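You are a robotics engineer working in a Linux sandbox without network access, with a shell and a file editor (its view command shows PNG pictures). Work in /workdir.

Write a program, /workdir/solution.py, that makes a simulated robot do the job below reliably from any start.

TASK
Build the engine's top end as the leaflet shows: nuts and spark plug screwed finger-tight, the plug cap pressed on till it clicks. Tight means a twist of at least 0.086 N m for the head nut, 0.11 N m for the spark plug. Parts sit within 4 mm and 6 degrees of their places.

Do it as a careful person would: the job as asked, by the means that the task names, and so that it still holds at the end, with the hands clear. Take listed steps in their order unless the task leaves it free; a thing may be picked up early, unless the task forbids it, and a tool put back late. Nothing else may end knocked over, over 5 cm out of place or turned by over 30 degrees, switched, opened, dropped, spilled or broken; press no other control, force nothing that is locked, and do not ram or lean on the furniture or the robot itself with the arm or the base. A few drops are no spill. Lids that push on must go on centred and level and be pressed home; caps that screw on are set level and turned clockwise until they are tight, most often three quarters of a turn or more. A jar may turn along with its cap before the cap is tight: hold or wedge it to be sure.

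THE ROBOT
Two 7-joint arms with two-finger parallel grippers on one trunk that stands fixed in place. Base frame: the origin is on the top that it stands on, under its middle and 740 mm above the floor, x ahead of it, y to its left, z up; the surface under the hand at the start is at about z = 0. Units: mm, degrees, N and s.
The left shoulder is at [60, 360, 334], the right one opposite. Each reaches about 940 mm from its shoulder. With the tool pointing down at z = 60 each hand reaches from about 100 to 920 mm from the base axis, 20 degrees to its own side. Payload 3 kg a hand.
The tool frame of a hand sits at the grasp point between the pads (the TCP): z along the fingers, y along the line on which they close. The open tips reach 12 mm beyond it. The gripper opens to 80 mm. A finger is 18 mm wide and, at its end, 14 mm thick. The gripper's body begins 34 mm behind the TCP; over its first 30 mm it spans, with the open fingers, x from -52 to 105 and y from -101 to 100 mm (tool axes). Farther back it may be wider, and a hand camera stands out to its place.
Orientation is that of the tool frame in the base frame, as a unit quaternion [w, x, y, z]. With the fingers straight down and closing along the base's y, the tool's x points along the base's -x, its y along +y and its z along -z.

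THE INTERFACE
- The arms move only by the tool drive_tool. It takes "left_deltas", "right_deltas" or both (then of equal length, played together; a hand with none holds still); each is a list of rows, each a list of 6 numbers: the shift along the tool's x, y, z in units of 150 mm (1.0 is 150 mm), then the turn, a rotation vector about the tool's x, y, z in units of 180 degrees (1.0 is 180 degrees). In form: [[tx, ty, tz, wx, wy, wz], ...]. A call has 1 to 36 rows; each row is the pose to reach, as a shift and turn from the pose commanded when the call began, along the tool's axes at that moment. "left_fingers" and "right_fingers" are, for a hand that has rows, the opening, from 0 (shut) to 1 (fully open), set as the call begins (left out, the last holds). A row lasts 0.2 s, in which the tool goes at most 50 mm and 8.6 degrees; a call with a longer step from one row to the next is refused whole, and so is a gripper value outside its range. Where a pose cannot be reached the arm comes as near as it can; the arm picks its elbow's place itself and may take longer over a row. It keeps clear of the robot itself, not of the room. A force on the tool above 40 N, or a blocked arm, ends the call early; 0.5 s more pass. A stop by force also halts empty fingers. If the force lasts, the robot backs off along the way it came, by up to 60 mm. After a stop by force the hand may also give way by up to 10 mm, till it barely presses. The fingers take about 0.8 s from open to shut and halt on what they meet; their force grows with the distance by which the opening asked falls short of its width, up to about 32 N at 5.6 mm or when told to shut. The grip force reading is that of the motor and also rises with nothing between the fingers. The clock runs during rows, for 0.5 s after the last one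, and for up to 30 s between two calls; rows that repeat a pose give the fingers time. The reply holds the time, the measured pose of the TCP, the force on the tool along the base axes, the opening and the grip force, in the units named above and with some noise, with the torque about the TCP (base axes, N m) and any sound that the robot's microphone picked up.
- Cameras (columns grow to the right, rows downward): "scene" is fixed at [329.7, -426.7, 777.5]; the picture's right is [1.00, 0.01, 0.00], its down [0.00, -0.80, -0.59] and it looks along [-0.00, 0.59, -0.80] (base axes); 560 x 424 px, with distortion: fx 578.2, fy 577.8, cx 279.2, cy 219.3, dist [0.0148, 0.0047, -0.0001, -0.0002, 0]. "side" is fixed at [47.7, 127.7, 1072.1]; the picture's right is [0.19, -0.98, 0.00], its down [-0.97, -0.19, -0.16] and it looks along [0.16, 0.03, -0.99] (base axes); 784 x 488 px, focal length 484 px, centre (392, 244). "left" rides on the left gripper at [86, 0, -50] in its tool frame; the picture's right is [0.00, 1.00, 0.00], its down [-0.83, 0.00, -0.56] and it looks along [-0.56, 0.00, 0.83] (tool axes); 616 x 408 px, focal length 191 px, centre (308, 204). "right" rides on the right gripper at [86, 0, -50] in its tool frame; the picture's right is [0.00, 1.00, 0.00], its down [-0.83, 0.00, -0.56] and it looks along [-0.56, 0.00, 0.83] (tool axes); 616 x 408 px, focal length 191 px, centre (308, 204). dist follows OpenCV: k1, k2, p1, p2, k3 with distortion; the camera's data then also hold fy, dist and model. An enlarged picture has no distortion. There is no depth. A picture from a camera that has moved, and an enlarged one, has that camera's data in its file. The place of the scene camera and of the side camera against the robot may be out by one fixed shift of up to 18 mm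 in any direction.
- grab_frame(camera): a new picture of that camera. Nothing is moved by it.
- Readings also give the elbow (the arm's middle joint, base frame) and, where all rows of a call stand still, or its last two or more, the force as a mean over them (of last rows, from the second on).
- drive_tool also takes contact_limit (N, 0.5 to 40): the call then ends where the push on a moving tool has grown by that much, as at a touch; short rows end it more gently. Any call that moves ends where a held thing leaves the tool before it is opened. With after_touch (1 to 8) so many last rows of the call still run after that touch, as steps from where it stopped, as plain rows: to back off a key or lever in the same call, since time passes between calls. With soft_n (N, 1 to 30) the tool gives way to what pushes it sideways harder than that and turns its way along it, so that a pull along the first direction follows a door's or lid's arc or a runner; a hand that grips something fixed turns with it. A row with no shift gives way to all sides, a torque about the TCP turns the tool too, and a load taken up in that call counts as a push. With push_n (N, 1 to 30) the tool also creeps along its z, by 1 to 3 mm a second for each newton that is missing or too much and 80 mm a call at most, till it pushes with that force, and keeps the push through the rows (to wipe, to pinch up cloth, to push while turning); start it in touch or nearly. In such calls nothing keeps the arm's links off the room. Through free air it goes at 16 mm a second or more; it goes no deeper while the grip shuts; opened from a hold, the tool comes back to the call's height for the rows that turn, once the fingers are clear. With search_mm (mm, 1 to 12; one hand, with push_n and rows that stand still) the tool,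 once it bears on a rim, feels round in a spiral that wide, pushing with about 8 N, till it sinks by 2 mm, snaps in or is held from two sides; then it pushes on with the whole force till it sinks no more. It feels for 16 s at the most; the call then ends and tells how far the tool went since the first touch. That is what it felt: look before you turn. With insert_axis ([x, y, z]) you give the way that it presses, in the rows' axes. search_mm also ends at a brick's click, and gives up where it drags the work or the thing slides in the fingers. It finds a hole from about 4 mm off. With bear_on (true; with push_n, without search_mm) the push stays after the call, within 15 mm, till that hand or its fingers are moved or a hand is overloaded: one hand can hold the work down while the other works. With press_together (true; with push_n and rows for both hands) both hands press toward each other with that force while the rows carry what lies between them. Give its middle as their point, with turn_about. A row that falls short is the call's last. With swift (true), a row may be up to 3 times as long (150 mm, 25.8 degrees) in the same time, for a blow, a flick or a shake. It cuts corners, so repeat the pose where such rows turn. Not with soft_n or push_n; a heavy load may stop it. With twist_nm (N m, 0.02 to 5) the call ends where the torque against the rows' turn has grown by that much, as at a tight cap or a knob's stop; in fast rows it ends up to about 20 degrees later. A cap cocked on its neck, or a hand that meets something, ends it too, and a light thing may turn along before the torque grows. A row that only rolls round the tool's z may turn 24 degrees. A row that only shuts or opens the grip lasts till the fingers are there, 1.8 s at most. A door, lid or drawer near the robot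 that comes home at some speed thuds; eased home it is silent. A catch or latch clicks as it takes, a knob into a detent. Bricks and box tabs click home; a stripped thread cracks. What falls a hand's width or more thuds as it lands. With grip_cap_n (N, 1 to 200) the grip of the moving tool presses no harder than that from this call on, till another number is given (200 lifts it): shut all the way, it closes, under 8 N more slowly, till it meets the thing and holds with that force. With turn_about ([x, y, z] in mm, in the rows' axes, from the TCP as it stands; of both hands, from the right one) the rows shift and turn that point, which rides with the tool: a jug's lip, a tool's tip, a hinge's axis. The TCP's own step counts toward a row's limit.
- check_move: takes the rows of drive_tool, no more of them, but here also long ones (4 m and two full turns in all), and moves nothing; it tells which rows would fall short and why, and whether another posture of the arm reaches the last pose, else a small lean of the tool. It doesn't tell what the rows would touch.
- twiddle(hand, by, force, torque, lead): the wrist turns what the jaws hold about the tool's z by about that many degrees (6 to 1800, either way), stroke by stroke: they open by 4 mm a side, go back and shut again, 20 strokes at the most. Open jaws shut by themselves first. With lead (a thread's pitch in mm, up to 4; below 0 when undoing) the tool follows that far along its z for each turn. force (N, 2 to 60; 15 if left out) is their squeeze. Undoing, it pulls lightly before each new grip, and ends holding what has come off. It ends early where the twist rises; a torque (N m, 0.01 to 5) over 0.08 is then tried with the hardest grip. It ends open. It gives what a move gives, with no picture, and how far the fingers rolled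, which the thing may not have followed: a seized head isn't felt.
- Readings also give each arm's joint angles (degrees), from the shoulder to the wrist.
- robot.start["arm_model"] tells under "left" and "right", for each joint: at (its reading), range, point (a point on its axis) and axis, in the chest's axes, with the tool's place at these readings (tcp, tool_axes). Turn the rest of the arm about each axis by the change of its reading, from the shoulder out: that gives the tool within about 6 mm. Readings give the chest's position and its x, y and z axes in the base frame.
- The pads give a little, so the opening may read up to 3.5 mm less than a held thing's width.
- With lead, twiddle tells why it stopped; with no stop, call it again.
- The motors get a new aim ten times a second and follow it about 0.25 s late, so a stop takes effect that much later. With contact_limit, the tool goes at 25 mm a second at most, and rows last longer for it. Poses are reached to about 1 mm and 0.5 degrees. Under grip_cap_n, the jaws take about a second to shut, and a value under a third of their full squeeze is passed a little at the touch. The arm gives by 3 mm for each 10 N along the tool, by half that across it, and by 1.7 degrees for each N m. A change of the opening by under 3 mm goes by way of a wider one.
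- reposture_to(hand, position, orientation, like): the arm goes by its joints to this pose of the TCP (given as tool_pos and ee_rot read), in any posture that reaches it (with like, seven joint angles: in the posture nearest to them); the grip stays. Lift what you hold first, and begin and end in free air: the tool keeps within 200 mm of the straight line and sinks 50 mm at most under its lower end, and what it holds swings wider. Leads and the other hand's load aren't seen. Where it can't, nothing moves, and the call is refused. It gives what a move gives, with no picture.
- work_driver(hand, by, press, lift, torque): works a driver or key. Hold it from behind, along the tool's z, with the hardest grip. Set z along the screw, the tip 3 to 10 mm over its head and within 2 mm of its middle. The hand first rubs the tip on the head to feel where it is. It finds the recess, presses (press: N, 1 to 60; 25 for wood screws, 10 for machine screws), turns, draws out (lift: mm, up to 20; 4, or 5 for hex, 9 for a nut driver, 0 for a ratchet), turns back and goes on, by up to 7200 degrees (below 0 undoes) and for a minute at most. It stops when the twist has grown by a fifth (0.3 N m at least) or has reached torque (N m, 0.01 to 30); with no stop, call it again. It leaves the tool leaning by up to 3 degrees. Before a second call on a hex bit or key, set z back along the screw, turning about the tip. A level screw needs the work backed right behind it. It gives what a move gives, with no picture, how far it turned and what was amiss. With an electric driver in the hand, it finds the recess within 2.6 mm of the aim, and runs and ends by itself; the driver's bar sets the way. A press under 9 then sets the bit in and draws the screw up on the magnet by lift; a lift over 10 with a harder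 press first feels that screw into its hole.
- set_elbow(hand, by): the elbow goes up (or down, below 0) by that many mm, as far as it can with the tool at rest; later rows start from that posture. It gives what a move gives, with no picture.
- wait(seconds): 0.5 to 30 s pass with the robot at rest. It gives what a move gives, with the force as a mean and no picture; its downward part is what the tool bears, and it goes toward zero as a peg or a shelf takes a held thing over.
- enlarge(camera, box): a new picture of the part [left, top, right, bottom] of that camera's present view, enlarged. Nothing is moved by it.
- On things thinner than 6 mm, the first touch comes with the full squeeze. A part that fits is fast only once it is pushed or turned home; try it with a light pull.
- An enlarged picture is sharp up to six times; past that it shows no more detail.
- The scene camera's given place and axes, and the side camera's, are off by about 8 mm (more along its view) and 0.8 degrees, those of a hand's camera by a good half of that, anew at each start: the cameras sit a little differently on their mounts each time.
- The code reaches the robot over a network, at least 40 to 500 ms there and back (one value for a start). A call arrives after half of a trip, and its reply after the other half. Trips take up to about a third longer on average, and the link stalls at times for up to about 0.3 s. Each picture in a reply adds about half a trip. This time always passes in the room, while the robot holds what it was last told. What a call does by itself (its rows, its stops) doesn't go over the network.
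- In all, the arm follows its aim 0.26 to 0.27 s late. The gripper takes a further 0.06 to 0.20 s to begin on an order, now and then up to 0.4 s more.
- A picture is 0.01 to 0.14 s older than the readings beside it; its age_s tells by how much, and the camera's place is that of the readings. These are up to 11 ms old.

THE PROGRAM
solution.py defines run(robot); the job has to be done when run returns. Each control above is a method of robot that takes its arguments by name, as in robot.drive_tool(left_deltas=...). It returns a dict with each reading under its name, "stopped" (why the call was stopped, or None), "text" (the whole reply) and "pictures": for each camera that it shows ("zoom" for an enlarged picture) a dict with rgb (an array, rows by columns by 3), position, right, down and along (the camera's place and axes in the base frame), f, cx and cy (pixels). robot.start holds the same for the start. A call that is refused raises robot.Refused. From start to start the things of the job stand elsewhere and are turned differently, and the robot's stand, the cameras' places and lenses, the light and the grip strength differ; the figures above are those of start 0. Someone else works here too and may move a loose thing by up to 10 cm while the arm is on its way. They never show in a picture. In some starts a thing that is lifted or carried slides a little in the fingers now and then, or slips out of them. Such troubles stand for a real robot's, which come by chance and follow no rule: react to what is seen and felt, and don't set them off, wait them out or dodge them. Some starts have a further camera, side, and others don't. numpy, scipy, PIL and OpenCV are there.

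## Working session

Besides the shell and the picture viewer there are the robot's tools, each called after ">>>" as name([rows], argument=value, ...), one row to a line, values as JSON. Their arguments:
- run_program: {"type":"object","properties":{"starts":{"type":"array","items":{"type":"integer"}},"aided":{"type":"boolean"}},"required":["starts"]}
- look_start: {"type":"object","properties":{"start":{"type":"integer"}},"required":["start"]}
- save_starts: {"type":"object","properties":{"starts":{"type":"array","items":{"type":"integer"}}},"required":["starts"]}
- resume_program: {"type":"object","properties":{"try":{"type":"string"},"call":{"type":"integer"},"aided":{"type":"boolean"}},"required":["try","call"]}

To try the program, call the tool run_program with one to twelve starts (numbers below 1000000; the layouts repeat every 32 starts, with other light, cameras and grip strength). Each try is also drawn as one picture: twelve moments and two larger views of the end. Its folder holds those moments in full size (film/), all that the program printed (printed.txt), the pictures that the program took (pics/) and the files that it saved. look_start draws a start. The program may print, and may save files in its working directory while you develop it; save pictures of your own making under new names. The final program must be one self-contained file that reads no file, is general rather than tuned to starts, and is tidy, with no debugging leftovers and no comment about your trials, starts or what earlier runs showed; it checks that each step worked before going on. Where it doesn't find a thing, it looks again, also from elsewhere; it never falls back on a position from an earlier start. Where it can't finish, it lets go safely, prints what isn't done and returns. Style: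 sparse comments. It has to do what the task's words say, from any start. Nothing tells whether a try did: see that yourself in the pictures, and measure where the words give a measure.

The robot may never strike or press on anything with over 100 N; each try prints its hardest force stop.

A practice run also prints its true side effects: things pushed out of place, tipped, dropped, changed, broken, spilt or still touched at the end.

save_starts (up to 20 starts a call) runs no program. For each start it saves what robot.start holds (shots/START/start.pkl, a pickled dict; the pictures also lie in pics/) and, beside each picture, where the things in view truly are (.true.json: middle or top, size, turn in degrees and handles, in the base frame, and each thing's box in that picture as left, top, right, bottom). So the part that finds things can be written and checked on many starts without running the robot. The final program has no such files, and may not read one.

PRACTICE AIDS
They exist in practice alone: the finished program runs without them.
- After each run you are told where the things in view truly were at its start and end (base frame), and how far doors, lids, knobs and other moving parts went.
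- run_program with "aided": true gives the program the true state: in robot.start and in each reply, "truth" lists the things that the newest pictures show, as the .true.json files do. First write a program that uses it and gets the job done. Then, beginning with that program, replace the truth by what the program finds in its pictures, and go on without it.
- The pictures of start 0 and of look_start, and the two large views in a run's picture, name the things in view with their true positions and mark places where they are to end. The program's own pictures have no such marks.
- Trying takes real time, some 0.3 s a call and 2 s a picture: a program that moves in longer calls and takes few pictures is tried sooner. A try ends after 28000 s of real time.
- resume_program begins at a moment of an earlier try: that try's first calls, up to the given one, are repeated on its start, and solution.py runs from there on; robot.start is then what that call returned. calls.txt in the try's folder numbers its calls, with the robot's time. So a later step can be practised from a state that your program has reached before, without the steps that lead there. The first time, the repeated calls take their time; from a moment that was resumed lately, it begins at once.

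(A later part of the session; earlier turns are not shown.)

```bash
cd /workdir && cat src/75_find.py src/80_grip.py
```

```text
BENCH = (-310, 250), (-440, 400)
SURE, LIKELY = 0.75, 0.55
LOOKOUTS = [[(-100, 170), (-100, -200), (70, 170), (70, -200)], [(-200, -20), (140, 0), (-40, 300), (-40, -330)],
            [(-230, 270), (150, 300), (-230, -330), (150, -330)]]


def find_engine(cell):
    """The crankcase's rough pose, from whichever camera shows it."""
    rests = [upright((0, 0, 0), yaw) for yaw in range(0, 360, 10)]
    cameras = [c for c in ("scene", "left", "side", "right") if c in cell.robot.start["pictures"]]
    for arm in [None] + cell.arms:
        if arm:
            cell.go(arm, [hand_pose((330, 0.7 * arm.shoulder[1], 480), 0, 20)])
        for camera in [arm.side, "scene"] if arm else cameras:
            wide, found = View(cell.picture(camera)), [(0, None)]
            for pose in sweep(ENGINE, wide, rests, grid((100, 650), (-700, 800), 8), 8, 3):
                middle, size = pose.at((0, -25, 90)), vec(*wide.rgb.shape[1::-1])
                half = size / 2 * np.clip(290 * wide.scale(middle) / size[1], 1 / 6, 0.9)
                centre = np.clip(wide.project(middle), half, size - half)
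                view = View(cell.picture(camera, np.r_[centre - half, centre + half]))
                pose = nudged(pose, adjust(ENGINE, [view], lambda x, _: nudged(pose, x), (10, 10, 10, 1, 1, 5), (4, 2, 1, 0.7)))
                found.append((match(ENGINE, [view], [pose], 0.7)[0] * view.shows(pose.at(ENGINE.points)).mean(), pose))
            score, pose = max(found, key=lambda f: f[0])
            if score > 0.4:
                return upright(pose.p * vec(1, 1, 0), pose.yaw)
    raise Failed("the crankcase was not found")


def calibrate(cell, arm):
    """Finds how a camera truly sits on its hand, and the engine's exact pose, from views all round it."""
    engine, views, target = cell.engine, [], cell.engine.at((0, -25, 100))
    near = np.degrees(np.arctan2(*(arm.shoulder - target)[1::-1]))
    for azimuth, elevation in ((near - 75, 55), (near - 30, 88), (near, 50), (near + 75, 55), (near + 140, 70)):
        if cell.go_look(arm, target, [(azimuth + d, elevation + e, r, 2 * abs(d) + 2 * abs(e) + abs(r - 280) / 2)
                                      for d in (0, -20, 20, -40, 40) for e in (0, -15, 15) for r in (280, 360)], ("engine",)):
            views.append(cell.look(arm, target, 240))
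    if len(views) < 3:
        return False

    def place(x, view):
        return view.pose @ (view.given @ nudged(Pose(), x[:6])).inv @ nudged(engine, np.r_[x[6:9], 0, 0, x[9]])

    def misses(x):
        return np.concatenate([x / spread] + [(v.project(place(x, v).at(corners)) - uv).ravel() / 8 for v, uv in zip(views, seen)])

    spread = vec(6, 6, 8, 0.7, 0.7, 0.7, 25, 25, 0.7, 2)
    corners = square(25, 55, 0, y=-30)
    corners = np.vstack([corners, corners * 0.5 + 200 * Z])
    seen = [view.project((engine + register(view, ENGINE, engine, 55)[0]).at(corners)) for view in views]
    x = least_squares(misses, np.zeros(10), loss="soft_l1").x
    x = adjust(ENGINE, views, place, spread, (2.5, 1.5, 0.8, 0.4, 0.25, 0.25), x)
    arm.mount = nudged(Pose(), x[:6])
    arm.engine = nudged(engine, np.r_[x[6:9], 0, 0, x[9]])
    return sum(match(ENGINE, [v], [place(x, v)], 0.3)[0] > 0.35 for v in views) >= 3


def prepare(cell):
    """Finds the engine and makes the hands' cameras ready."""
    cell.fixed["unseen"] = [Solid((0, 2000), (-2000, 2000), (0, 280))]
    engine = find_engine(cell)
    cell.furnish(engine, 35)
    cell.fixed["unseen"] = [Solid(*BENCH, (0, 75), 0, engine),
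                            Solid((-340, 340), (0, 300), (0, 310), 0, engine @ upright((90, 0, 0), -90) @ SHEET)]
    for arm in sorted(cell.arms, key=lambda a: norm(a.shoulder - engine.p)):
        for _ in range(2 if norm((arm.shoulder - engine.p)[:2]) < 850 else 0):
            if calibrate(cell, arm):
                cell.ready.append(arm)
                cell.furnish(cell.ready[0].engine)
                break
    if not cell.ready:
        raise Failed("the crankcase could not be measured")


class Finder:
    """Finds the parts in the hands' pictures and keeps the cell's list of things up to date."""

    def __init__(self, cell):
        self.cell, self.rng = cell, np.random.default_rng(0)

    def spots(self, kind, area):
        """The free places in an area of the engine's frame where a part could lie, at the height of what bears it."""
        flat = grid(*area, kind.grain)
        spots = [flat]
        for shelf, height in SHELVES[:3 + kind.name.endswith("gasket")]:
            spots.append(flat[shelf.distance(flat + Z) < 0] + height * Z)
        spots = self.cell.engine.at(np.vstack(spots))
        solids = self.cell.solids(("bench", "unseen", "holder")) + [s.grown(-8) for a in self.cell.arms for s in a.base[1:]]
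        return spots[gap(solids, (spots + Z * min(kind.top / 2, 5))[:, None], most=5) > 0.5]

    def score(self, kind, views, pose, known=False):
        """How surely a part shows at a pose, from 0 to about 1; each view may be out by a little."""
        total, count = 0.0, 0.3
        for view in views:
            points, _, weights = view.edges(kind.shape, pose)
            shown = weights.sum() / kind.shape.seen_from(pose.local(view.pose.p))[2].sum()
            if shown > 0.25:
                shift, fit = register(view, kind.shape, pose, doubt=0.8)
                likely = known or kind.looks(lambda spots: sample(view.rgb, view.project((pose + shift).at(spots))) + 3.0, points)
                total, count = total + shown * fit * (1 if likely else 0.4), count + shown
        return total / count / kind.usual

    def fit(self, kind, views, pose, coarse=2.0, fine=0.8):
        """The pose near this one that fits the views best."""
        level = pose.tilt < 1
        spin = 8 if kind.period or not level else 0.02
        for width in (coarse, fine):
            pivot, start = pose.at(kind.middle), pose
            spread = (3, 3, 0.2, 0.02, 0.02, spin) if level else (3, 3, 0.5, 3, 3, spin)
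            x = adjust(kind.shape, views, lambda x, _: nudged(start, x, pivot), spread, (width, width / 2))
            pose = nudged(start, x, pivot)
        if kind.period < 360:
            return pose
        return max((pose, pose @ upright((0, 0, 0), 180)), key=lambda p: sum(
            (match(kind.shape, [v], [p], 0.8)[0] - 0.15) * v.edges(kind.shape, p)[2].sum() for v in views))

    def candidates(self, kind, views, rests, area):
        """Likely places of a kind of part in an area, as (score, thing)."""
        spots, found = self.spots(kind, area), []
        views = [self.cell.screened(view) for view in views]
        for view in views:
            for pose in sweep(kind.shape, view, rests, spots, kind.grain, self.missing(kind) + 2):
                if all(norm(pose.at(kind.middle) - thing.middle) > 2 * kind.grain + 3 or score < SURE for score, thing in found):
                    pose = self.fit(kind, views, pose, kind.grain)
                    found.append((self.score(kind, views, pose), Thing(kind, pose)))
            if sum(score > 0.9 for score, _ in found) >= self.missing(kind):
                break
        return found

    def missing(self, kind):
        return self.cell.wanted.count(kind.name) - sum(thing.kind is kind for thing in self.cell.things)

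    def accept(self, found, least):
        for score, thing in sorted(found, key=lambda f: -f[0]):
            core = thing.pose.at(thing.kind.middle + 0.5 * (thing.kind.skin - thing.kind.middle))
            apart = gap([s for other in self.cell.things for s in other.solids()], core) > 0
            if score > least and apart and self.missing(thing.kind) > 0:
                thing.score = score
                self.cell.things.append(thing)

    def detect(self, views, area, least):
        """Adds the missing parts that these views show: large ones first, standing ones before fallen ones."""
        doubtful = []
        for rests, large in ((Kind.standing, True), (Kind.standing, False), (Kind.fallen, False), (Kind.fallen, True)):
            kinds = [k for k in KINDS.values() if self.missing(k) > 0 and (k.size > 80) == large]
            doubtful += [f for k in kinds for f in self.candidates(k, views, rests(k), area)]
            self.accept(doubtful, SURE if rests is Kind.standing else least)

    def find_leaflet(self, views):
        rests = [self.cell.engine.R @ turn(Z, yaw) for yaw in np.arange(-112, -67, 1.5)]
        spots = self.cell.engine.at(grid((90, 280), (-190, 190), 5))
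        views = [self.cell.screened(view) for view in views]
        poses = [Pose(p, R) for p in spots[::7] for R in rests[::2]]
        best = poses[len(poses) // 2 + len(rests) // 4]
        pose = poses[match(LEAFLET, views, [best] + poses, 6)[1:].argmax()]
        pose = nudged(pose, adjust(LEAFLET, views, lambda x, _: nudged(pose, x), (15, 15, 0.5, 0.3, 0.3, 3), (8, 4, 2, 1)))
        self.cell.fixed["leaflet"] = [Solid((-220, 220), (-3, 160), (-20, 308), 0, pose @ SHEET)]
        return match(LEAFLET, views, [pose], 1)[0]

    def overlook(self, target, size, distance, tiles=1):
        """A view of a place from above, as a list that is empty if no hand gets there."""
        bearings = [(a, e, distance + d, 4 * (90 - e) + abs(d) + self.rng.uniform(0, 60))
                    for a in range(0, 360, 30) for e in (90, 80, 65) for d in (0, 50, -50)]
        for arm in sorted(self.cell.ready, key=lambda a: norm(a.shoulder - target)):
            if self.cell.go_look(arm, target, bearings, self.cell.things + ["engine", *KINDS]):
                return [self.cell.look(arm, target, size, tiles)]
        return []

    def survey(self, kinds=KINDS.values(), rounds=2):
        """Looks over the whole bench, and again from elsewhere while one of these kinds is missing."""
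        for lookouts in LOOKOUTS[:rounds]:
            views = [view for x, y in lookouts for view in self.overlook(self.cell.engine.at((x, y, 0)), 520, 430, 2)]
            if "leaflet" not in self.cell.fixed:
                log("leaflet", self.find_leaflet(views))
            self.detect(views, BENCH, LIKELY)
            self.cell.fixed.pop("unseen", None)
            if not any(self.missing(kind) for kind in kinds):
                break

    def search(self, kind, around=None, views=()):
        """Looks for a missing part: first round a place, then everywhere."""
        count = self.missing(kind)
        if around is not None:
            area = self.cell.engine.local(around)[:2, None] + (-135, 135)
            self.accept(self.candidates(kind, views, kind.standing(), area), SURE)
            for least in (SURE, LIKELY):
                if self.missing(kind) == count:
                    self.detect(self.overlook(around * vec(1, 1, 0), 300, 300, 2), area, least)
        if self.missing(kind) == count:
            self.survey([kind], len(LOOKOUTS))

    def confirm(self, thing, views, reach=0.0):
        """Corrects a thing's pose from close views, and tells whether it is there."""
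        kind, views = thing.kind, [self.cell.screened(view, (thing,)) for view in views]
        poses = [thing.pose]
        if reach:
            spots = thing.pose.p + grid((-reach, reach), (-reach, reach), kind.grain / 2)
            poses += sweep(kind.shape, views[0], [Pose((0, 0, 0), thing.pose.R)], spots, kind.grain / 2)
        poses = [self.fit(kind, views, pose, kind.grain / 2 if reach else 0.8, 0.3) for pose in poses]
        scores = [self.score(kind, views, pose, True) for pose in poses]
        log("confirm", kind.name, np.array(scores), poses[np.argmax(scores)].p - thing.pose.p)
        note(views[-1], kind.name, poses[np.argmax(scores)])
        if max(scores) > LIKELY:
            thing.pose = poses[np.argmax(scores)]
        return max(scores) > LIKELY


HOVER = 70.0


class Grip:
    """A way to hold a thing: the tool's pose in the thing's frame, and the width between the fingers."""

    def __init__(self, pose, width, lean, opening):
        self.pose, self.width, self.lean, self.opening = pose, width, lean, opening


class Planner:
    """Chooses the arm and the grip with which a thing is taken and put elsewhere."""

    def __init__(self, cell):
        self.cell = cell
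        self.barred = []

    def allowed(self, arm, tool):
        return not any(arm is other and norm(tool.p - pose.p) < 25 and norm(rotvec(tool.R.T @ pose.R)) < 25 for other, pose in self.barred)

    def grips(self, thing, lean):
        """The grips of this lean, either way, that leave the hand room, each with a penalty, best first."""
        kind, found = thing.kind, []
        room = [s for s in self.cell.solids((thing, "bench")) if s.distance(thing.middle) < 300]
        for hold in kind.holds:
            for yaw, signed in itertools.product(hold.yaws, {lean, -lean}):
                tool = thing.pose @ hand_pose(hold.point, yaw, signed)
                slant = np.degrees(np.arccos(np.clip(-tool.R[2, 2], -1, 1)))
                if slant > 62 or abs(tool.R[2, 1]) > 0.1 + 0.4 * (lean == 0):
                    continue
                for opening in (min(80, hold.width + 14), hold.width + 7):
                    tips = finger_skin(opening)
                    tool += Z * max(0, 1.5 - tool.at(tips)[:, 2].min())
                    hull = tool.at(HAND_HULL)
                    if hull[:, 2].min() < 4 or gap(room, hull, most=5) < 2 or gap(HAND, tool.local(thing.pose.at(kind.skin))) < 1:
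                        break
                    way = [tool + Z * h for h in (0, 15, 40, HOVER)]
                    clear = min(gap(room, np.array([p.at(tips) for p in way]), most=20).min() + 1,
                                gap(room, np.array([p.at(HAND_SKIN) for p in way]), most=20).min())
                    if clear > 2:
                        penalty = hold.penalty + 1.5 * lean + slant + 300 / clear - 15 + 30 * (opening < hold.width + 10)
                        found.append((penalty, Grip(thing.pose.inv @ tool, hold.width, signed, opening)))
                        break
        return sorted(found, key=lambda f: f[0])

    def placing(self, arm, thing, grip, goals, memo):
        """The best of some goals, each a thing's poses from first to last, for a grip: (cost, goal) or None."""
        best = None
        shell = np.vstack([HAND_SKIN, finger_skin(min(80, grip.width + 8))])
        for penalty, goal in goals:
            if best and penalty + 60 > best[0]:
                break
            tools = [p @ grip.pose for p in goal]
            key = (arm.side, *(tools[-1].p / 3).round(), *(tools[-1].R * 8).round().ravel())
            if key not in memo:
                way = [tools[0].toward(tools[-1], k) for k in (0, 0.5, 0.8, 1)]
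                clear = arm.hand_gap(way, shell, (thing,), False).min()
                plan = clear > 0.5 and self.cell.plan(arm, tools, grip.pose.local(thing.kind.skin))
                memo[key] = plan and plan[0] + 4 * max(0, 10 - clear)
            if memo[key] and (best is None or memo[key] + penalty < best[0]):
                best = memo[key] + penalty, goal
        return best

    def choose(self, thing, goals, most_lean=180):
        """The best (arm, grip, goal) for taking a thing to one of some goals, or None."""
        options, memo = [], {}
        for lean in range(0, most_lean + 1, 10):
            for penalty, grip in self.grips(thing, lean):
                if options and (penalty > min(o[1] for o in options) + 25 or len(options) > 15):
                    break
                tool = thing.pose @ grip.pose
                way = [tool + Z * HOVER, tool]
                for arm in self.cell.ready:
                    taking = self.allowed(arm, tool) and gap(arm.base, tool.at(HAND_SKIN)) > 2 and self.cell.plan(arm, way)
                    placing = taking and self.placing(arm, thing, grip, goals, memo)
                    if placing:
                        options.append((penalty + taking[0] + placing[0], penalty, arm, grip, placing[1]))
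            if options and min(o[1] for o in options) < 3.5 * lean + 50:
                break
        return min(options, key=lambda o: o[0])[2:] if options else None
```

```bash
cd /workdir && cat src/90_job.py dbg.py c2.py build.py ed.py
```

```text
class Seat:
    """Where a part goes on the engine, with the heights of its foot as it enters, as the hand stops, and at rest."""

    def __init__(self, name, place, yaws, entry, stop, rest, push, pitch=0.0, torque=0.0):
        self.kind, self.place, self.yaws = KINDS[name], place, yaws
        self.entry, self.stop, self.rest = entry, stop, rest
        self.push, self.pitch, self.torque = push, pitch, torque

    def pose(self, height, yaw=None):
        return upright((*self.place, height), self.yaws[0] if yaw is None else yaw)


ANY, SQUARE = range(0, 360, 30), range(0, 360, 90)
LEAFLET_STEPS = [
    Seat("reed valve", (0, POCKET_Y), (90, 270), POCKET_TOP, 53.8, 53.8, 3),
    *[Seat("dowel", stud, ANY, STUD_TOP, 160, 93, 2.5) for stud in STUDS[::2]],
    Seat("base gasket", (0, 0), SQUARE, STUD_TOP, 163, DECK, 2),
    Seat("barrel", (0, 0), (-90,), STUD_TOP, 101.5, 101.5, 8),
    Seat("head gasket", (0, 0), SQUARE, STUD_TOP, 172, 167.5, 2),
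    Seat("head", (0, 0), (90, 270), STUD_TOP, 169, 169, 5),
    *[Seat("nut", stud, ANY, STUD_TOP, 199, 193, 3, 1.0, 0.11) for stud in STUDS],
    Seat("spark plug", (0, 0), ANY, 193, 186.6, 180.6, 3, 1.25, 0.14),
    Seat("plug cap", (0, 0), ANY, 253, 216.6, 215.6, 4)]
PECKS = sorted(0.7 * grid((-3, 4), (-2, 3), 1), key=lambda p: norm(p * (1, 1.5, 0)))


class Job:
    def __init__(self, robot):
        self.cell = Cell(robot)
        self.finder, self.planner = Finder(self.cell), Planner(self.cell)
        self.built = []

    def goals(self, seat):
        return [(0, [self.cell.engine @ seat.pose(z, yaw) for z in (seat.entry + 8, max(seat.stop, seat.rest * bool(seat.pitch)))])
                for yaw in seat.yaws]

    def clearings(self, thing):
        """Goals that stand a thing on the emptiest places of the bench."""
        spots = self.cell.engine.at(grid((-200, 160), (-330, 330), 20))
        room = self.cell.solids(("bench", thing)) + [s for arm in self.cell.arms for s in arm.base]
        tall = [s for s in room if s.distance(s.pose.p * vec(1, 1, 0) + 90 * Z) < 25 or s.pose.p[2] > 90]
        clear = gap(room, spots[:, None] + 10 * Z, most=150) - thing.kind.size / 2
        cost = 3 * np.maximum(45 - clear, 0) + 150 - gap(tall, spots[:, None] + 70 * Z, most=150) + 0.05 * norm(spots - thing.middle, axis=1)
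        cost[clear < 15] = np.inf
        goals = []
        while len(goals) < 48 and np.isfinite(cost.min()):
            spot, penalty = spots[cost.argmin()], cost.min()
            goals += [(penalty, [upright(spot + Z * h, yaw) for h in (40, 0)]) for yaw in ANY]
            cost[norm(spots - spot, axis=1) < 110] = np.inf
        return goals

    def take(self, arm, thing, grip):
        """Picks a thing up. False if it turns out to lie otherwise than was planned for."""
        cell, kind, planned = self.cell, thing.kind, thing.pose
        tool = planned @ grip.pose
        log("take", kind.name, arm.side, grip.lean, grip.pose.p, grip.opening, cell.engine.local(planned.p), planned.tilt)
        arm.grip(grip.opening)
        try:
            cell.go(arm, [tool + Z * HOVER, tool])
        except Failed as trouble:
            log(trouble)
            self.planner.barred.append((arm, tool))
            return False
        views = []
        for height in (HOVER, 0):
            if not height:
                tool = thing.pose @ grip.pose
                arm.move(tool + Z * 40)
                arm.move(tool, 5, contact_limit=6)
                arm.settle(arm.aim, 0.5)
            views.append(cell.look(arm, thing.middle, 1.1 * kind.size + 20))
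            if not self.finder.confirm(thing, views[::-1], 8 * bool(height)):
                if not height:
                    arm.move(tool + Z * HOVER)
                cell.things.remove(thing)
                self.finder.search(kind, thing.middle, [cell.look(arm)])
                return False
            moved = norm(thing.pose.at(kind.skin) - planned.at(kind.skin), axis=1).max()
            blocked = not height and norm(arm.pose.p - tool.p) > 3
            if blocked or moved > 4 + kind.size / 50:
                log("moved", moved, arm.pose.p - tool.p)
                self.planner.barred += [(arm, tool)] * int(blocked)
                arm.move(tool + Z * HOVER)
                return False
        arm.settle(thing.pose @ grip.pose, 0.4)
        log("before", (arm.pose.inv @ thing.pose).p)
        arm.grip(0)
        held = arm.pose.inv @ thing.pose
        log("gripped", arm.opening, arm.force, held.p)
        if abs(arm.opening - grip.width) > 4.5:
            arm.grip(grip.opening)
            arm.shift(Z * HOVER)
            raise Failed(f"the {kind.name} was not gripped")
        cell.things.remove(thing)
        arm.thing, arm.held, arm.width = thing, held + Y * (grip.pose.inv.p - held.p)[1], arm.opening
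        arm.shift(Z * 45, 10)
        return True

    def measure(self, arm, view):
        """Finds how the held thing sits in the fingers."""
        kind, tool, held = arm.thing.kind, arm.pose, arm.held
        view = self.cell.screened(view)

        def place(x, _=None):
            return tool @ nudged(held, x, np.zeros(3))

        spin = 3 if kind.period else 0.05
        x = adjust(kind.shape, [view], place, (1, 2, 1, 2, 3, spin), (1.5, 0.8, 0.4, 0.25, 0.2))
        fit = match(kind.shape, [view], [place(x)], 0.3)[0] / kind.usual
        log("in hand", x, fit, arm.opening)
        arm.held = tool.inv @ place(x)
        note(view, kind.name, place(x))
        return fit

    def lower(self, arm, goal, depth, push):
        """Lowers the held thing from a pose till it bears on something or has gone down so far; gives how far it went."""
        def sunk():
            return goal.p[2] - (arm.pose @ arm.held).p[2]

        free = arm.force[2]
        for _ in range(int(depth / 40) + 3):
            rest = min(depth - sunk(), 50)
            stopped = arm.shift(-Z * (rest + 0.3), 1.5, contact_limit=push)["stopped"]
            if sunk() > depth - 1 or arm.force[2] - free > push or stopped and arm.force[2] - free > 0.3 * push:
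                break
        return sunk()

    def insert(self, arm, seat, goal):
        """Feeds the held thing into its seat from just above, feeling round where it catches."""
        bottom = goal.p[2] - seat.entry + seat.stop
        clearing = seat.stop > seat.rest and not seat.pitch and seat.kind.name != "plug cap"
        across = turn(Z, arm.pose.yaw)
        height, caught, pecks = goal.p[2] + 2, np.inf, []
        for attempt in range(45):
            start = Pose(np.r_[goal.p[:2], height], goal.R) + (across @ pecks.pop(0) if pecks else 0)
            arm.settle(start @ arm.held.inv)
            foot = height - self.lower(arm, start, height - bottom + 3 * (not clearing), seat.push)
            log("lowered", attempt, foot - bottom, across.T @ (start.p - goal.p), across.T @ ((arm.pose @ arm.held).p - goal.p), arm.force)
            if foot < bottom + min(2.5, (seat.entry - seat.stop) / 2):
                return foot - bottom
            if foot < caught - 2.5:
                goal, caught, pecks = Pose(np.r_[start.p[:2], goal.p[2]], goal.R), foot, list(PECKS[1:])
            elif not pecks:
                break
            height = foot + 2
            arm.shift(Z * (height - (arm.aim @ arm.held).p[2]))
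        raise Failed(f"the {seat.kind.name} does not go in")

    def let_go(self, arm, by=8.0):
        thing, arm.thing = arm.thing, None
        thing.pose = arm.pose @ arm.held
        arm.grip(arm.opening + by)
        return thing

    def set_down(self, arm, goal):
        self.cell.go(arm, [pose @ arm.held.inv for pose in goal])
        self.measure(arm, self.cell.look(arm, (arm.pose @ arm.held).at(arm.thing.kind.middle), arm.thing.kind.size + 30))
        start = goal[-1] + Z * 8
        arm.move(start @ arm.held.inv, 10)
        log("set down", self.lower(arm, start, 11, 2 + arm.thing.kind.size / 30), arm.force)
        self.cell.things.append(self.let_go(arm, 12))
        arm.shift(Z * HOVER)

    def fetch(self, seat):
        """Gets a part for a seat into a hand, by way of a better place if need be: (arm, goal)."""
        for _ in range(8):
            things = [thing for thing in self.cell.things if thing.kind is seat.kind]
            if not things:
                self.finder.search(seat.kind)
                things = [thing for thing in self.cell.things if thing.kind is seat.kind]
            ways = [(t, True, 0 if seat.pitch else 45) for t in things] + [(t, False, 100) for t in things] + [(t, True, 100) for t in things]
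            for thing, direct, lean in ways:
                choice = self.planner.choose(thing, self.goals(seat) if direct else self.clearings(thing), lean)
                if choice:
                    break
            else:
                raise Failed(f"no hand gets at the {seat.kind.name}" if things else f"the {seat.kind.name} was not found")
            arm, grip, goal = choice
            if self.take(arm, thing, grip):
                if direct:
                    return arm, goal
                self.set_down(arm, goal)
        raise Failed(f"the {seat.kind.name} could not be picked up")

    def host(self, arm, seat):
        """The shape that shows best where a seat is, its pose as this arm takes it, and what not to count as in its way."""
        name = {"spark plug": "head", "plug cap": "spark plug", "nut": "head"}.get(seat.kind.name)
        for thing in self.built:
            if thing.kind.name == name:
                return thing.kind.shape, arm.engine @ self.cell.engine.inv @ thing.pose, name
        return ENGINE, arm.engine, "engine"

    def screw(self, arm, seat):
        turned = 0
        for _ in range(3):
            reply = self.cell.call("twiddle", hand=arm.side, by=1800, lead=seat.pitch, torque=seat.torque, force=15)
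            arm.aim = arm.pose
            turned += reply["fingers rolled"]
            log("twiddle", turned, reply["stopped"], arm.engine.local(arm.pose.p), arm.force)
            if "twist" in (reply["stopped"] or ""):
                return turned
        raise Failed(f"the {seat.kind.name} does not come tight")

    def press(self, arm):
        for _ in range(14):
            reply = arm.shift(-1.5 * Z, hold=1)
            log("press", arm.force, arm.engine.local((arm.pose @ arm.held).p), reply.get("heard"))
            if reply.get("heard"):
                return
            if arm.force[2] > 28:
                break
        raise Failed("the plug cap does not click")

    def inspect(self, arm, seat, pose):
        """Looks whether a part rests in its seat; gives its pose and how far it stands too high, or None."""
        cell, kind = self.cell, seat.kind
        own = arm.engine @ cell.engine.inv @ pose
        target = own.at(kind.top * Z)
        near = arm.pose.yaw
        cell.go_look(arm, target, [(near + a, e, r, abs(a) / 2 + 2 * abs(e - 50) + r / 5)
                                   for a in range(-180, 180, 20) for e in (50, 62) for r in (200, 260)], ("engine",) * int(kind.size > 60))
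        view = cell.screened(cell.look(arm, target, kind.size + 70), ("engine",))
        view = view.behind([s.grown(-0.3).within(arm.engine) for s in CASE[1:4]])
        heights = np.arange(-3, 14.0)
        fits = [register(view, kind.shape, own + Z * h, doubt=0.5) for h in heights]
        best = np.argmax([fit for _, fit in fits])
        note(view, kind.name, own + Z * heights[best])
        log("inspect", kind.name, heights[best], fits[best][0], np.array([f for _, f in fits]) / kind.usual)
        start = own
        x = adjust(kind.shape, [view], lambda x, _: nudged(start, x), (1, 1, 0.1, 0.02, 0.02, 3 if kind.period else 0.02), (0.8, 0.4, 0.25))
        log("  sits", x)
        return cell.engine @ arm.engine.inv @ nudged(start, x)

    def mount(self, seat):
        cell, kind = self.cell, seat.kind
        arm, goal = self.fetch(seat)
        own = [arm.engine @ cell.engine.inv @ pose for pose in goal]
        cell.go(arm, [pose @ arm.held.inv for pose in own])
        view = cell.look(arm, (arm.pose @ arm.held).p + Z * (kind.top / 2 - 8), kind.size + 40)
        self.measure(arm, view)
        shape, pose, name = self.host(arm, seat)
        shift, fit = register(cell.screened(view, (name,)).behind([s.within(arm.pose @ arm.held) for s in kind.solids]), shape, pose, doubt=0.5)
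        log("host", shift, fit, pose.p - arm.engine.p)
        note(view, {"engine": "ENGINE"}.get(name, name), pose + shift)
        if name in ("head", "spark plug") and not any(seat.place):
            shift = shift + (pose.p - arm.engine.p) * vec(1, 1, 0)
        self.insert(arm, seat, own[0] + shift - 8 * Z)
        if kind.name == "plug cap":
            self.press(arm)
        if seat.pitch:
            thing, arm.thing = arm.thing, None
            self.screw(arm, seat)
        else:
            thing = self.let_go(arm, 8 if kind.size < 80 else 14)
        arm.shift(Z * (max(STUD_TOP, seat.rest + kind.top) + 30 - arm.pose.p[2]))
        thing.pose = self.inspect(arm, seat, Pose(np.r_[goal[0].p[:2], cell.engine.p[2] + seat.rest], goal[0].R))
        self.built.append(thing)
        cell.wanted.remove(kind.name)
        cell.fixed[kind.name] = cell.fixed.get(kind.name, []) + thing.solids()

    def recover(self):
        for arm in self.cell.arms:
            if arm.thing and arm.opening < 0.5 * arm.width:
                thing, arm.thing = arm.thing, None
                self.finder.search(thing.kind, arm.pose.p)
            elif arm.thing:
                self.cell.rise(arm)
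                choice = self.planner.placing(arm, arm.thing, Grip(arm.held.inv, arm.width, 0, 80), self.clearings(arm.thing), {})
                self.set_down(arm, choice[1] if choice else [arm.thing.pose + Z * h for h in (40, 0)])

    def build(self):
        for seat in LEAFLET_STEPS[len(self.built):]:
            for attempt in range(3):
                try:
                    self.mount(seat)
                    break
                except Failed as trouble:
                    print(trouble)
                    self.recover()
            else:
                return
import pickle,time,io,base64,traceback
np.set_printoptions(precision=2,suppress=True,linewidth=250)
LOG=[];TAG=[''];NCALL=[0];CELL=[None];OUT=[];T0=time.time()
def log(*a):
    c=CELL[0]
    if c is None: return
    OUT.append(f"[{NCALL[0]} {c.state['time_s']:.0f}s p{len(LOG)}] "+' '.join(f'{x:.2f}' if isinstance(x,float) else str(x) for x in a))
    open('log.txt','w').write('\n'.join(OUT)+'\n')
_look=Cell.look
def look(self,arm,target=None,size=None,tiles=1):
    v=_look(self,arm,target,size,tiles)
    LOG.append(dict(rgb=v.rgb,f=v.f,centre=v.centre,given=(v.given.p,v.given.R),pose=(v.pose.p,v.pose.R),hand=arm.side,t=self.state['time_s'],tag=TAG[0],
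       tools=[(a.pose.p,a.pose.R,a.opening) for a in self.arms],q=[a.q for a in self.arms],target=target,items=[],truth=self.state.get('truth'),call=NCALL[0],
       things=[(t.kind.name,t.pose.p,t.pose.R) for t in self.things]))
    if self.engine is not None: LOG[-1]['E']=(self.engine.p,self.engine.R)
    if tiles>1: LOG[-1]['engine']=LOG[-1]['E']
    v.rec=LOG[-1]
    return v
Cell.look=look
def note(v,name,pose): v.rec['items'].append((name,pose.p,pose.R))
def dump(): pickle.dump(LOG,open('log.pkl','wb'))
NAMES={'hollow dowel':'dowel','cylinder barrel':'barrel','cylinder head':'head','head nut':'nut'}
def aided(cell,engine=True,T=None):
    T=T or cell.robot.start['truth']
    if engine:
        g=[t for t in T if t['name']=='base gasket'][0]['centre']
        cell.furnish(Pose((g[0]+75,g[1]-245,0)));cell.ready=[a for a in cell.arms if norm((a.shoulder-cell.engine.p)[:2])<850]
    cell.fixed.pop('unseen',None)
    for t in T:
        n=NAMES.get(t['name'],t['name'])
        if n=='top end leaflet':
            cell.fixed['leaflet']=[Solid((-220,220),(-3,160),(-20,308)).within(upright(t['centre'][:2]+[0],t['yaw'])@Pose((0,-97,0),turn(X,-28.7)))]
        elif n in KINDS and not t['tilt']:
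            P=upright(t['centre'][:2]+[t['foot_top_z'][0]],t['yaw'])
            if n=='barrel': P=P@Pose((0,12,0))
            cell.things.append(Thing(KINDS[n],P))
_call=Cell.call
def call(self,control,**a):
    NCALL[0]+=1;CELL[0]=self
    try: r=_call(self,control,**a)
    except Failed as e:
        log('REFUSED',e,{k:np.array(v) for k,v in a.items() if k in('position','like')},a.get('hand'),[(x.q,x.pose.p) for x in self.arms]);raise
    x=[l[:200] for l in r['text'].split('\n') if 'reach' in l or 'heard' in l or 'left the' in l or 'slip' in l]
    if x or r['stopped'] and not ('as much as was asked' in r['stopped'] or control=='twiddle'): log('NOTE',control,r['stopped'],x)
    return r
Cell.call=call
class _P(pickle.Pickler):
    def persistent_id(self,o):
        if isinstance(o,type) and globals().get(o.__name__) is o and o.__module__==Pose.__module__: return ('g',o.__name__)
        if isinstance(o,Kind): return ('k',o.name)
        if type(o).__name__=='Robot': return ('r',0)
def checkpoint(job,name):
    cell=job.cell;st=cell.state;cell.state={k:v for k,v in st.items() if k!='pictures'}
    with open(f'ck_{NCALL[0]}_{name}.pkl'.replace(' ','_'),'wb') as f: _P(f).dump((NCALL[0],job))
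    cell.state=st;log('checkpoint',name)
def unpickle(data,robot):
    class U(pickle.Unpickler):
        def persistent_load(self,p): return globals()[p[1]] if p[0]=='g' else KINDS[p[1]] if p[0]=='k' else robot
    NCALL[0],job=U(io.BytesIO(data)).load()
    return job
def restore(robot):
    if 'RESUME' not in globals(): return None
    job=unpickle(base64.b64decode(RESUME),robot)
    job.cell.state.update(robot.start);CELL[0]=job.cell
    return job
if 'Job' in globals():
    _mount=Job.mount
    def mount(self,seat):
        TAG[0]=seat.kind.name;checkpoint(self,f'{len(self.built)}');log('=====',seat.kind.name,f'real {time.time()-T0:.0f} cpu {time.process_time():.0f}')
        try: _mount(self,seat)
        except Failed as e: log('FAILED',e);raise
        finally:
            T=self.cell.state.get('truth') or []
            log('truth',[(t['name'][-6:],*self.cell.engine.local(t['centre']).round().tolist(),t['yaw'],t['tilt']) for t in T if NAMES.get(t['name'],t['name'])==seat.kind.name])
    Job.mount=mount
def run(robot):
    try:
        job=restore(robot)
        if job is None:
            job=Job(robot);cell=job.cell
            prepare(cell)
            aided(cell,False)
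            for t in cell.things: t.pose=t.pose+Z*cell.engine.p[2]
            log('ready',[a.side for a in cell.ready],[k.name for k in KINDS.values() if job.finder.missing(k)])
        del LEAFLET_STEPS[STOP:]
        job.build()
        print('built',len(job.built))
    except Exception: log(traceback.format_exc());print(traceback.format_exc()[-150:])
    finally: dump()
STOP=7
import glob,sys,base64
def source(upto='99'):
    return ''.join(open(f).read() for f in sorted(glob.glob('/workdir/src/*.py')) if f.split('/')[-1][:2]<=upto)
if __name__=='__main__':
    s=source(sys.argv[1] if len(sys.argv)>1 else '99')
    for f in sys.argv[2:]:
        s+=f"RESUME={base64.b64encode(open(f,'rb').read())!r}\n" if f.endswith('.pkl') else open(f).read()
    compile(s,'solution.py','exec'); open('/workdir/solution.py','w').write(s.rstrip()+'\n')
import sys
def sub(f,*pairs):
    p='/workdir/'+(f if '.' in f else [x for x in __import__('glob').glob('src/*.py',root_dir='/workdir') if f in x][0])
    s=open(p).read()
    for a,b in zip(pairs[::2],pairs[1::2]):
        if s.count(a)!=1: print('!!! count',s.count(a),repr(a[:70]));continue
        s=s.replace(a,b)
    open(p,'w').write(s)
```

```bash
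cd /workdir && cat mock.py d2.py truth.py t4.py t.py
```

```text
"""Kinematic stand-in for the robot: catches Python errors and planning faults offline."""
import sys,os,pickle
os.environ['OMP_NUM_THREADS']='1'
from build import source
from truth import truth
exec(source('99'));exec(open('/workdir/dbg.py').read())
COL={'reed valve':(40,40,45),'base gasket':(60,140,80),'head gasket':(210,110,40),'barrel':(60,60,65),'plug cap':(200,40,40),'spark plug':(230,230,225)}
def ik(a,P):
    c=a.chain;q=a.q
    for _ in range(25):
        R,t=c.frames(q);R,t=R[0],t[0];T=Pose(t[6],R[6])@c.home
        e=np.r_[P.p-T.p,200*np.radians(rotvec(P.R@T.R.T))]
        if norm(e)<.02: return q
        ax=np.einsum('kij,kj->ki',R,c.axes);pt=np.einsum('kij,kj->ki',R,c.points)+t
        J=np.c_[np.cross(ax,T.p-pt),200*ax].T
        J=J*np.sqrt(W:=np.clip(np.minimum(q-c.limits[:,0],c.limits[:,1]-q)/8,.01,1))
        q=np.clip(q+np.sqrt(W)*np.degrees(J.T@np.linalg.solve(J@J.T+20*np.eye(6),e)),*c.limits.T)
    return q if norm(e)<2 else None
class Mock:
    class Refused(Exception): pass
    def __init__(s,n,events=None):
        s.start=pickle.load(open(f'/workdir/shots/{n}/start.pkl','rb'));s.start['truth']=T=truth(n)
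        s.w=Cell(s);aided(s.w);s.st={k:v for k,v in s.start.items() if k!='pictures'};s.w.state=s.st;s.held={};s.events=events or {}
        for t in T:
            if t['tilt']:
                k=KINDS[NAMES.get(t['name'],t['name'])];P=k.laid(turn(Z,t['yaw'])@turn(Y,t['tilt']))
                s.w.things.append(Thing(k,P+np.r_[t['centre'][:2],t['foot_top_z'][0]]))
            if t['name']=='top end leaflet': s.leaf=upright(t['centre'][:2]+[0],t['yaw'])@Pose((0,-97,0))
        s.n=0
    def put(s,a,q):
        P=a.chain.tool(q)[0];d=a.side
        s.st.update({d+'_joint angles':q,d+'_tool_pos':P.p,d+'_ee_rot':np.roll(Rotation.from_matrix(P.R).as_quat(),1)})
        if d in s.held: s.held[d][0].pose=P@s.held[d][1]
    def arm(s,d): return s.w.arms[d=='right']
    def reply(s,**k):
        s.st['time_s']+=1
        return dict(s.st,**{'stopped':None,'text':'','pictures':{},**k})
    def floor(s,t,free=False):
        p=s.w.engine.local(t.pose.p)
        for seat in LEAFLET_STEPS:
            if seat.kind is t.kind and norm(p[:2]-seat.place)<3 and p[2]>45: return seat.stop if seat.pitch else seat.rest
        z=t.pose.p[2]-t.pose.at(t.kind.corners)[:,2].min()
        return z+max([h for sh,h in SHELVES[:1] if sh.distance(p*vec(1,1,0)+Z)<0]+[0])
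    def clash(s,a,what):
        P=a.pose;sk=[x[0] for x in s.held.values()]
        g=gap(s.w.solids(sk+['next job','leaflet']),P.at(np.vstack([HAND_SKIN,finger_skin(a.opening+1.5)]))[None])[0];l=a.link_gap(a.q[None],False)[0]
        if g<-1.5 or l<-3: log('MOCK clash',what,a.side,g,l,P.p)
    def drive_tool(s,contact_limit=None,**k):
        d='left' if 'left_deltas' in k else 'right';a=s.arm(d);rows=np.array(k[d+'_deltas'])*vec(150,150,150,180,180,180);out={}
        steps=np.diff(np.vstack([np.zeros(6),rows]),axis=0)
        if len(rows)>36 or norm(steps[:,:3],axis=1).max()>50.01 or (norm(steps[:,3:],axis=1)>np.where(norm(steps[:,3:5],axis=1)<.01,24,8.6)).any(): raise s.Refused('rows')
        if d+'_fingers' in k:
            w=80*k[d+'_fingers']
            if d in s.held and w>a.opening: s.drop(d)
            if w<1 and d not in s.held:
                for t in s.w.things:
                    pts=a.pose.local(np.vstack([x.skin(2) for x in t.solids()]));m=(abs(pts[:,0])<9)&(pts[:,2]<12)&(pts[:,2]>-8)&(abs(pts[:,1])<a.opening/2+1)
                    if m.any():
                        w=np.ptp(pts[m,1]);t.pose=t.pose-a.pose.R[:,1]*(pts[m,1].max()-w/2);s.held[d]=(t,a.pose.inv@t.pose)
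                        w=min((h.width for h in t.kind.holds),key=lambda x:abs(x-w));break
            s.st[d+'_grip_width']=a.opening if d in s.held and w<1 else w
        start=a.aim;F=np.zeros(3)
        for r in rows:
            P=a.aim=start@Pose(r[:3],turn(r[3:]))
            if d in s.held:
                t,h=s.held[d];deep=s.floor(Thing(t.kind,P@h))-(P@h).p[2]
                if 0<deep<25: P=P+Z*deep;F=Z*2*deep
                if t.kind.name=='plug cap' and deep>4 and deep<25 and P.p[2]>200: out['heard']='snap'
            q=ik(a,P)
            if q is None: out['text']='out of reach';a.aim=a.pose;break
            s.put(a,q)
            if contact_limit and F[2]-a.force[2]>contact_limit: out['stopped']="as much as was asked row's line";a.aim=P;F=F*.5;break
        s.clash(a,'drive');s.st[d+'_wrist_force']=F
        if d in s.held and a.pose.p[2]>150 and s.events.get(s.held[d][0].kind.name):
            t=s.held[d][0];R=s.events.pop(t.kind.name);s.held.pop(d);s.st[d+'_grip_width']=0;t.pose=t.kind.laid(R)+s.w.engine.at((-60,-220,0));log('MOCK slip')
        return s.reply(**out)
    def drop(s,d):
        t=s.held.pop(d)[0];t.pose=t.pose+Z*(s.floor(t)-t.pose.p[2])
    def reposture_to(s,hand,position,orientation,like):
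        a=s.arm(hand);s.put(a,np.array(like));a.aim=a.pose;s.clash(a,'travel');return s.reply()
    def twiddle(s,hand,**k):
        a=s.arm(hand)
        if hand in s.held: s.drop(hand)
        t=min(s.w.things,key=lambda t:norm(t.middle-a.pose.p));t.pose=t.pose-6*Z;s.put(a,ik(a,a.pose-6*Z));a.aim=a.pose;s.st[hand+'_grip_width']=20
        return s.reply(stopped='the twist rose',**{'fingers rolled':1800})
    def wait(s,seconds): return s.reply()
    def grab_frame(s,camera): return s.reply(pictures={camera:s.render(camera,(0,0,616,408))})
    def enlarge(s,camera,box): return s.reply(pictures={'zoom':s.render(camera,box)})
    def render(s,camera,box):
        C=s.arm(camera).pose@LENS;k=616/(box[2]-box[0])
        pic=dict(position=C.p,right=C.R[:,0],down=C.R[:,1],along=C.R[:,2],f=FOCAL*k,cx=(308-box[0])*k,cy=(204-box[1])*k,rgb=np.full((408,616,3),110,'u1'))
        v=View(pic);faces=[]
        items=[(t.kind.shape,t.pose,COL.get(t.kind.name,(190,190,190))) for t in s.w.things]+[(ENGINE,s.w.engine,(160,160,165)),(LEAFLET,s.leaf,(240,240,230))]
        for sh,P,c in items:
            e=P.local(C.p);c=np.array(c)
            for b in sh.bodies:
                n=len(b.low);polys=[np.array([b.low[i],b.low[(i+1)%n],b.high[(i+1)%n],b.high[i]]) for i in range(n)]+[b.high,b.low]
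                for poly,nm,o in zip(polys,b.normals,b.offsets):
                    if nm@e>o: faces.append((P.at(poly),c*(.6+.4*(P.R@nm)@unit(vec(.4,.3,.8)))))
        zb=np.zeros((408,616),'f4');im=pic['rgb'];U,W=np.meshgrid((np.arange(616)-v.centre[0])/v.f,(np.arange(408)-v.centre[1])/v.f)
        for poly,c in faces:
            q=C.local(poly)
            if q[:,2].min()<10: continue
            uv=v.pixels(q);x0,y0=np.maximum(uv.min(0)-1,0).astype(int);x1,y1=np.minimum(uv.max(0)+2,(616,408)).astype(int)
            if x1<=x0 or y1<=y0: continue
            m=np.zeros((y1-y0,x1-x0),'u1');cv2.fillConvexPoly(m,np.int32((uv-(x0,y0))*16),1,cv2.LINE_8,4)
            nm=np.cross(q[1]-q[0],q[len(q)//2+(len(q)>4)]-q[0]) if len(q)>4 else np.cross(q[1]-q[0],q[2]-q[0]);S=np.s_[y0:y1,x0:x1];z=(nm[0]*U[S]+nm[1]*W[S]+nm[2])/(nm@q[0]+1e-9)
            m=(m>0)&(z>zb[S]);zb[S][m]=z[m];im[S][m]=c
        for sh,P,c in items:
            pts,tn,w=sh.seen_from(P.local(C.p));q=C.local(P.at(pts));uv=v.pixels(q).round().astype(int);ok=(uv>=0).all(1)&(uv<(616,408)).all(1)&(q[:,2]>10)
            ok[ok]=q[ok,2]<1/np.maximum(zb[uv[ok,1],uv[ok,0]],1e-6)+3
            for a,b in zip(v.project(P.at(pts[ok]-tn[ok]*.7)),v.project(P.at(pts[ok]+tn[ok]*.7))): cv2.line(im,np.int32(a*16).tolist(),np.int32(b*16).tolist(),(np.array(c)*.4+(90 if c[0]<70 and c[1]<70 else 0)).tolist(),1,cv2.LINE_AA,4)
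        return pic
def play(n,events=None,stop=99,survey=False):
    os.makedirs(f'/workdir/m/{n}',exist_ok=True);os.chdir('/workdir');rb=Mock(n,events);os.chdir(f'/workdir/m/{n}');OUT.clear();LOG.clear();NCALL[0]=0
    for f in os.listdir('.'): os.remove(f)
    job=Job(rb);cell=job.cell;aided(cell);CELL[0]=cell;t=time.time()
    cell.things=[] if survey else [Thing(x.kind,x.pose) for x in rb.w.things]
    for a in cell.arms: a.engine=cell.engine
    try:
        if survey: job.finder.survey()
        job.build()
    except Exception: print(traceback.format_exc()[-900:])
    print(n,'built',len(job.built),'calls',NCALL[0],f'{time.time()-t:.0f}s','clashes',sum('MOCK clash' in l for l in OUT),'takes',sum('] take' in l for l in OUT),flush=True);dump()
if __name__=='__main__':
    for n in sys.argv[1:]: play(int(n))
import pickle,time,glob,sys
from build import source
from mont import mont
from dev import hcat,vcat
def log(*a): pass
def note(*a): pass
exec(source('99'))
def overlay(view,items,crop=None,size=400,flip=False):
    im=view.rgb[...,::-1].copy(); im=(255*(im/255.)**.8).astype('u1')
    x0=y0=0;s=1
    P=[view.project(pose.at(view.edges(sh,pose)[0])) for sh,pose in items]
    if crop and sum(map(len,P)):
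        a=np.vstack(P);c=(a.min(0)+a.max(0))/2;h=np.ptp(a,axis=0).max()*crop/2+4
        x0,y0=c-h;s=size/(2*h)
        im=cv2.warpAffine(im,np.array([[s,0,-x0*s],[0,s,-y0*s]]),(size,size),flags=cv2.INTER_CUBIC)
    elif crop: im=cv2.resize(im,(size,size))
    for k,a in enumerate(P):
        for u in (a-(x0,y0))*s: cv2.circle(im,(int(u[0]*16),int(u[1]*16)),10,[(0,255,0),(255,0,255),(0,200,255)][k%3],-1,cv2.LINE_AA,4)
    return im[::-1,::-1].copy() if flip else im
def label(im,t):
    cv2.putText(im,t,(3,14),0,.45,(0,0,0),3);cv2.putText(im,t,(3,14),0,.45,(0,255,255),1);return im
np.set_printoptions(precision=2,suppress=True,linewidth=170)
def tune(make,params,score,steps=(.8,.4,.2,.1)):
    p=dict(params);best=score(make(**p))
    for s in steps:
        for k in p:
            for d in (1,-1):
                for _ in range(6):
                    q=dict(p);q[k]=round(q[k]+d*s,2);v=score(make(**q))
                    if v<=best:break
                    p,best=q,v
    return p,best
def load(run):
    d=sorted(glob.glob(f'/workdir/runs/{run}*'))[0] if run else sorted(glob.glob('/workdir/runs/*'))[-1]
    out=[]
    for r in pickle.load(open(d+'/log.pkl','rb')):
        v=View.__new__(View);v.rgb=r['rgb'];v.f=r['f'];v.centre=r['centre'];v.given=Pose(*r['given']);v.pose=Pose(*r['pose']);v.fields={};v.rec=r
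        v.screens=[block(s.within(Pose(p,R))) for p,R,w in r['tools'] for s in HAND[:2]+fingers(w)]
        out.append(v)
    return out
def shape_of(n): return KINDS[n].shape if n in KINDS else globals()[n]
def sheet(V,idx,cols=4,scale=.75,marks=True,name='v/a.png'):
    ims=[]
    for i in idx:
        v=V[i];im=overlay(v,[(shape_of(n),Pose(p,R)) for n,p,R in v.rec['items']] if marks else [],flip=True)
        ims.append(label(cv2.resize(im,None,fx=scale,fy=scale,interpolation=cv2.INTER_AREA),f"{i} {v.rec['hand'][0]} {v.rec['t']:.0f}s {v.rec['tag']}"))
    cv2.imwrite(name,mont(ims,cols))
import json,glob
def truth(s):
    seen={}
    for f in glob.glob(f'shots/{s}/pics/*.true.json'):
        for t in json.load(open(f))['things']:
            seen[(t['name'],tuple(t['centre']))]=t
    return [t for k,t in sorted(seen.items())]
from d2 import *
exec(open('dbg.py').read().replace('Cell.look=look',''))
from truth import truth
NAMES={'hollow dowel':'dowel','cylinder barrel':'barrel','cylinder head':'head','head nut':'nut'}
class Rb:
    def __init__(s,n):
        s.start=pickle.load(open(f'shots/{n%32}/start.pkl','rb'));s.start['truth']=truth(n%32)
def setup(run):
    n=int(run.split('start')[1]);V=[v for v in load(run) if 'engine' in v.rec]
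    cell=Cell(Rb(n));cell.furnish(Pose(*V[0].rec['engine']))
    T={}
    for t in truth(n%32)+[t for v in V for t in v.rec['truth']]: T[(t['name'],tuple(t['centre']))]=t
    return cell,V,list(T.values())
RUNS=[d.split('/')[-1] for d in sorted(glob.glob('runs/019*')+glob.glob('runs/020*')) if d!='runs/019_start61']
def judge(cell,T,t):
    k,p=t.kind,t.pose
    m=p.at(k.middle-(0,12*(k.name=='barrel'),0));u=min(T,key=lambda u:norm(m-u['centre']));d=norm(m-u['centre']);ok=NAMES.get(u['name'],u['name'])==k.name and d<4
    return ok,f"{k.name[:6]} {t.score:.2f}"+(f"({d:.1f}"+(f",t{p.tilt:.0f}/{u['tilt']}" if u['tilt'] or p.tilt>1 else f",{wrap(p.yaw-u['yaw'],k.period):.0f}" if k.period else '')+")" if ok else f"**[{u['name'][-5:] if d<40 else ''}{cell.engine.local(m).round()}]**")
if __name__=='__main__':
  for run in RUNS[int(sys.argv[1])::2][:int(sys.argv[2])]:
    cell,V,T=setup(run);F=Finder(cell);t0=time.time()
    s,P=F.find_leaflet(V);u=[t for t in T if t['name']=='top end leaflet'][0];U=upright(u['centre'][:2]+[0],u['yaw'])@Pose((0,-97,0))
    cell.fixed['leaflet']=[Solid((-210,210),(0,150),(0,305),0,U@SHEET)]
    print(run,f'leaflet {s:.2f}',U.local(P.p),f'{P.yaw-U.yaw:.1f} {time.time()-t0:.0f}s')
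    F.detect(V,BENCH,LIKELY)
    print('  ',*[judge(cell,T,t)[1] for t in cell.things],[k.name for k in KINDS.values() if F.missing(k)],f'{time.time()-t0:.0f}s',flush=True)
from d2 import *
exec(open('dbg.py').read())
from truth import truth
class Rb:
    def __init__(s,n):
        s.start=pickle.load(open(f'shots/{n}/start.pkl','rb'));s.start['truth']=truth(n)
def goals(E,name):
    def g(x,y,z0,z1,yaws): return [(0,[E@upright((x,y,z),a) for z in (z0,z1)]) for a in yaws]
    return {'reed valve':g(0,POCKET_Y,90,53,(90,270)),'dowel':g(-23,23,210,186,range(0,360,30)),'base gasket':g(0,0,210,165,range(0,360,90)),
     'head gasket':g(0,0,210,175,range(0,360,90)),'barrel':g(0,0,210,102,[-90]),'head':g(0,0,210,170,(90,270)),'nut':g(23,23,210,196,range(0,360,30)),
     'spark plug':g(0,0,210,182,range(0,360,30)),'plug cap':g(0,0,260,215,range(0,360,30))}[name]
if __name__=='__main__':
  for n in map(int,sys.argv[1:]):
    cell=Cell(Rb(n));aided(cell);P=Planner(cell);out=[]
    for name in KINDS:
        for t in [t for t in cell.things if t.kind.name==name]:
            t0=time.time()
            c=P.choose(t,goals(cell.engine,name),0 if name in('nut','spark plug') else 45)
            if c: out.append(f"{name[:6]}:{c[0].side[0]}{c[1].lean or ''}"+(f"/{norm(c[1].pose.p[:2]):.0f}" if norm(c[1].pose.p[:2])>1 else ''))
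            else: out.append(f"**{name}@{t.pose.p[:2]}({(lambda c:c and c[0].side[0]+str(c[1].lean))(P.choose(t,[(0,[upright(cell.engine.at((-50,-200,z)),a) for z in(50,0)]) for a in range(0,360,30)],60))})**")
            out[-1]+=f"[{time.time()-t0:.0f}]" if time.time()-t0>5 else ""
            cell.things.remove(t)
    print(n,*out,flush=True)
```

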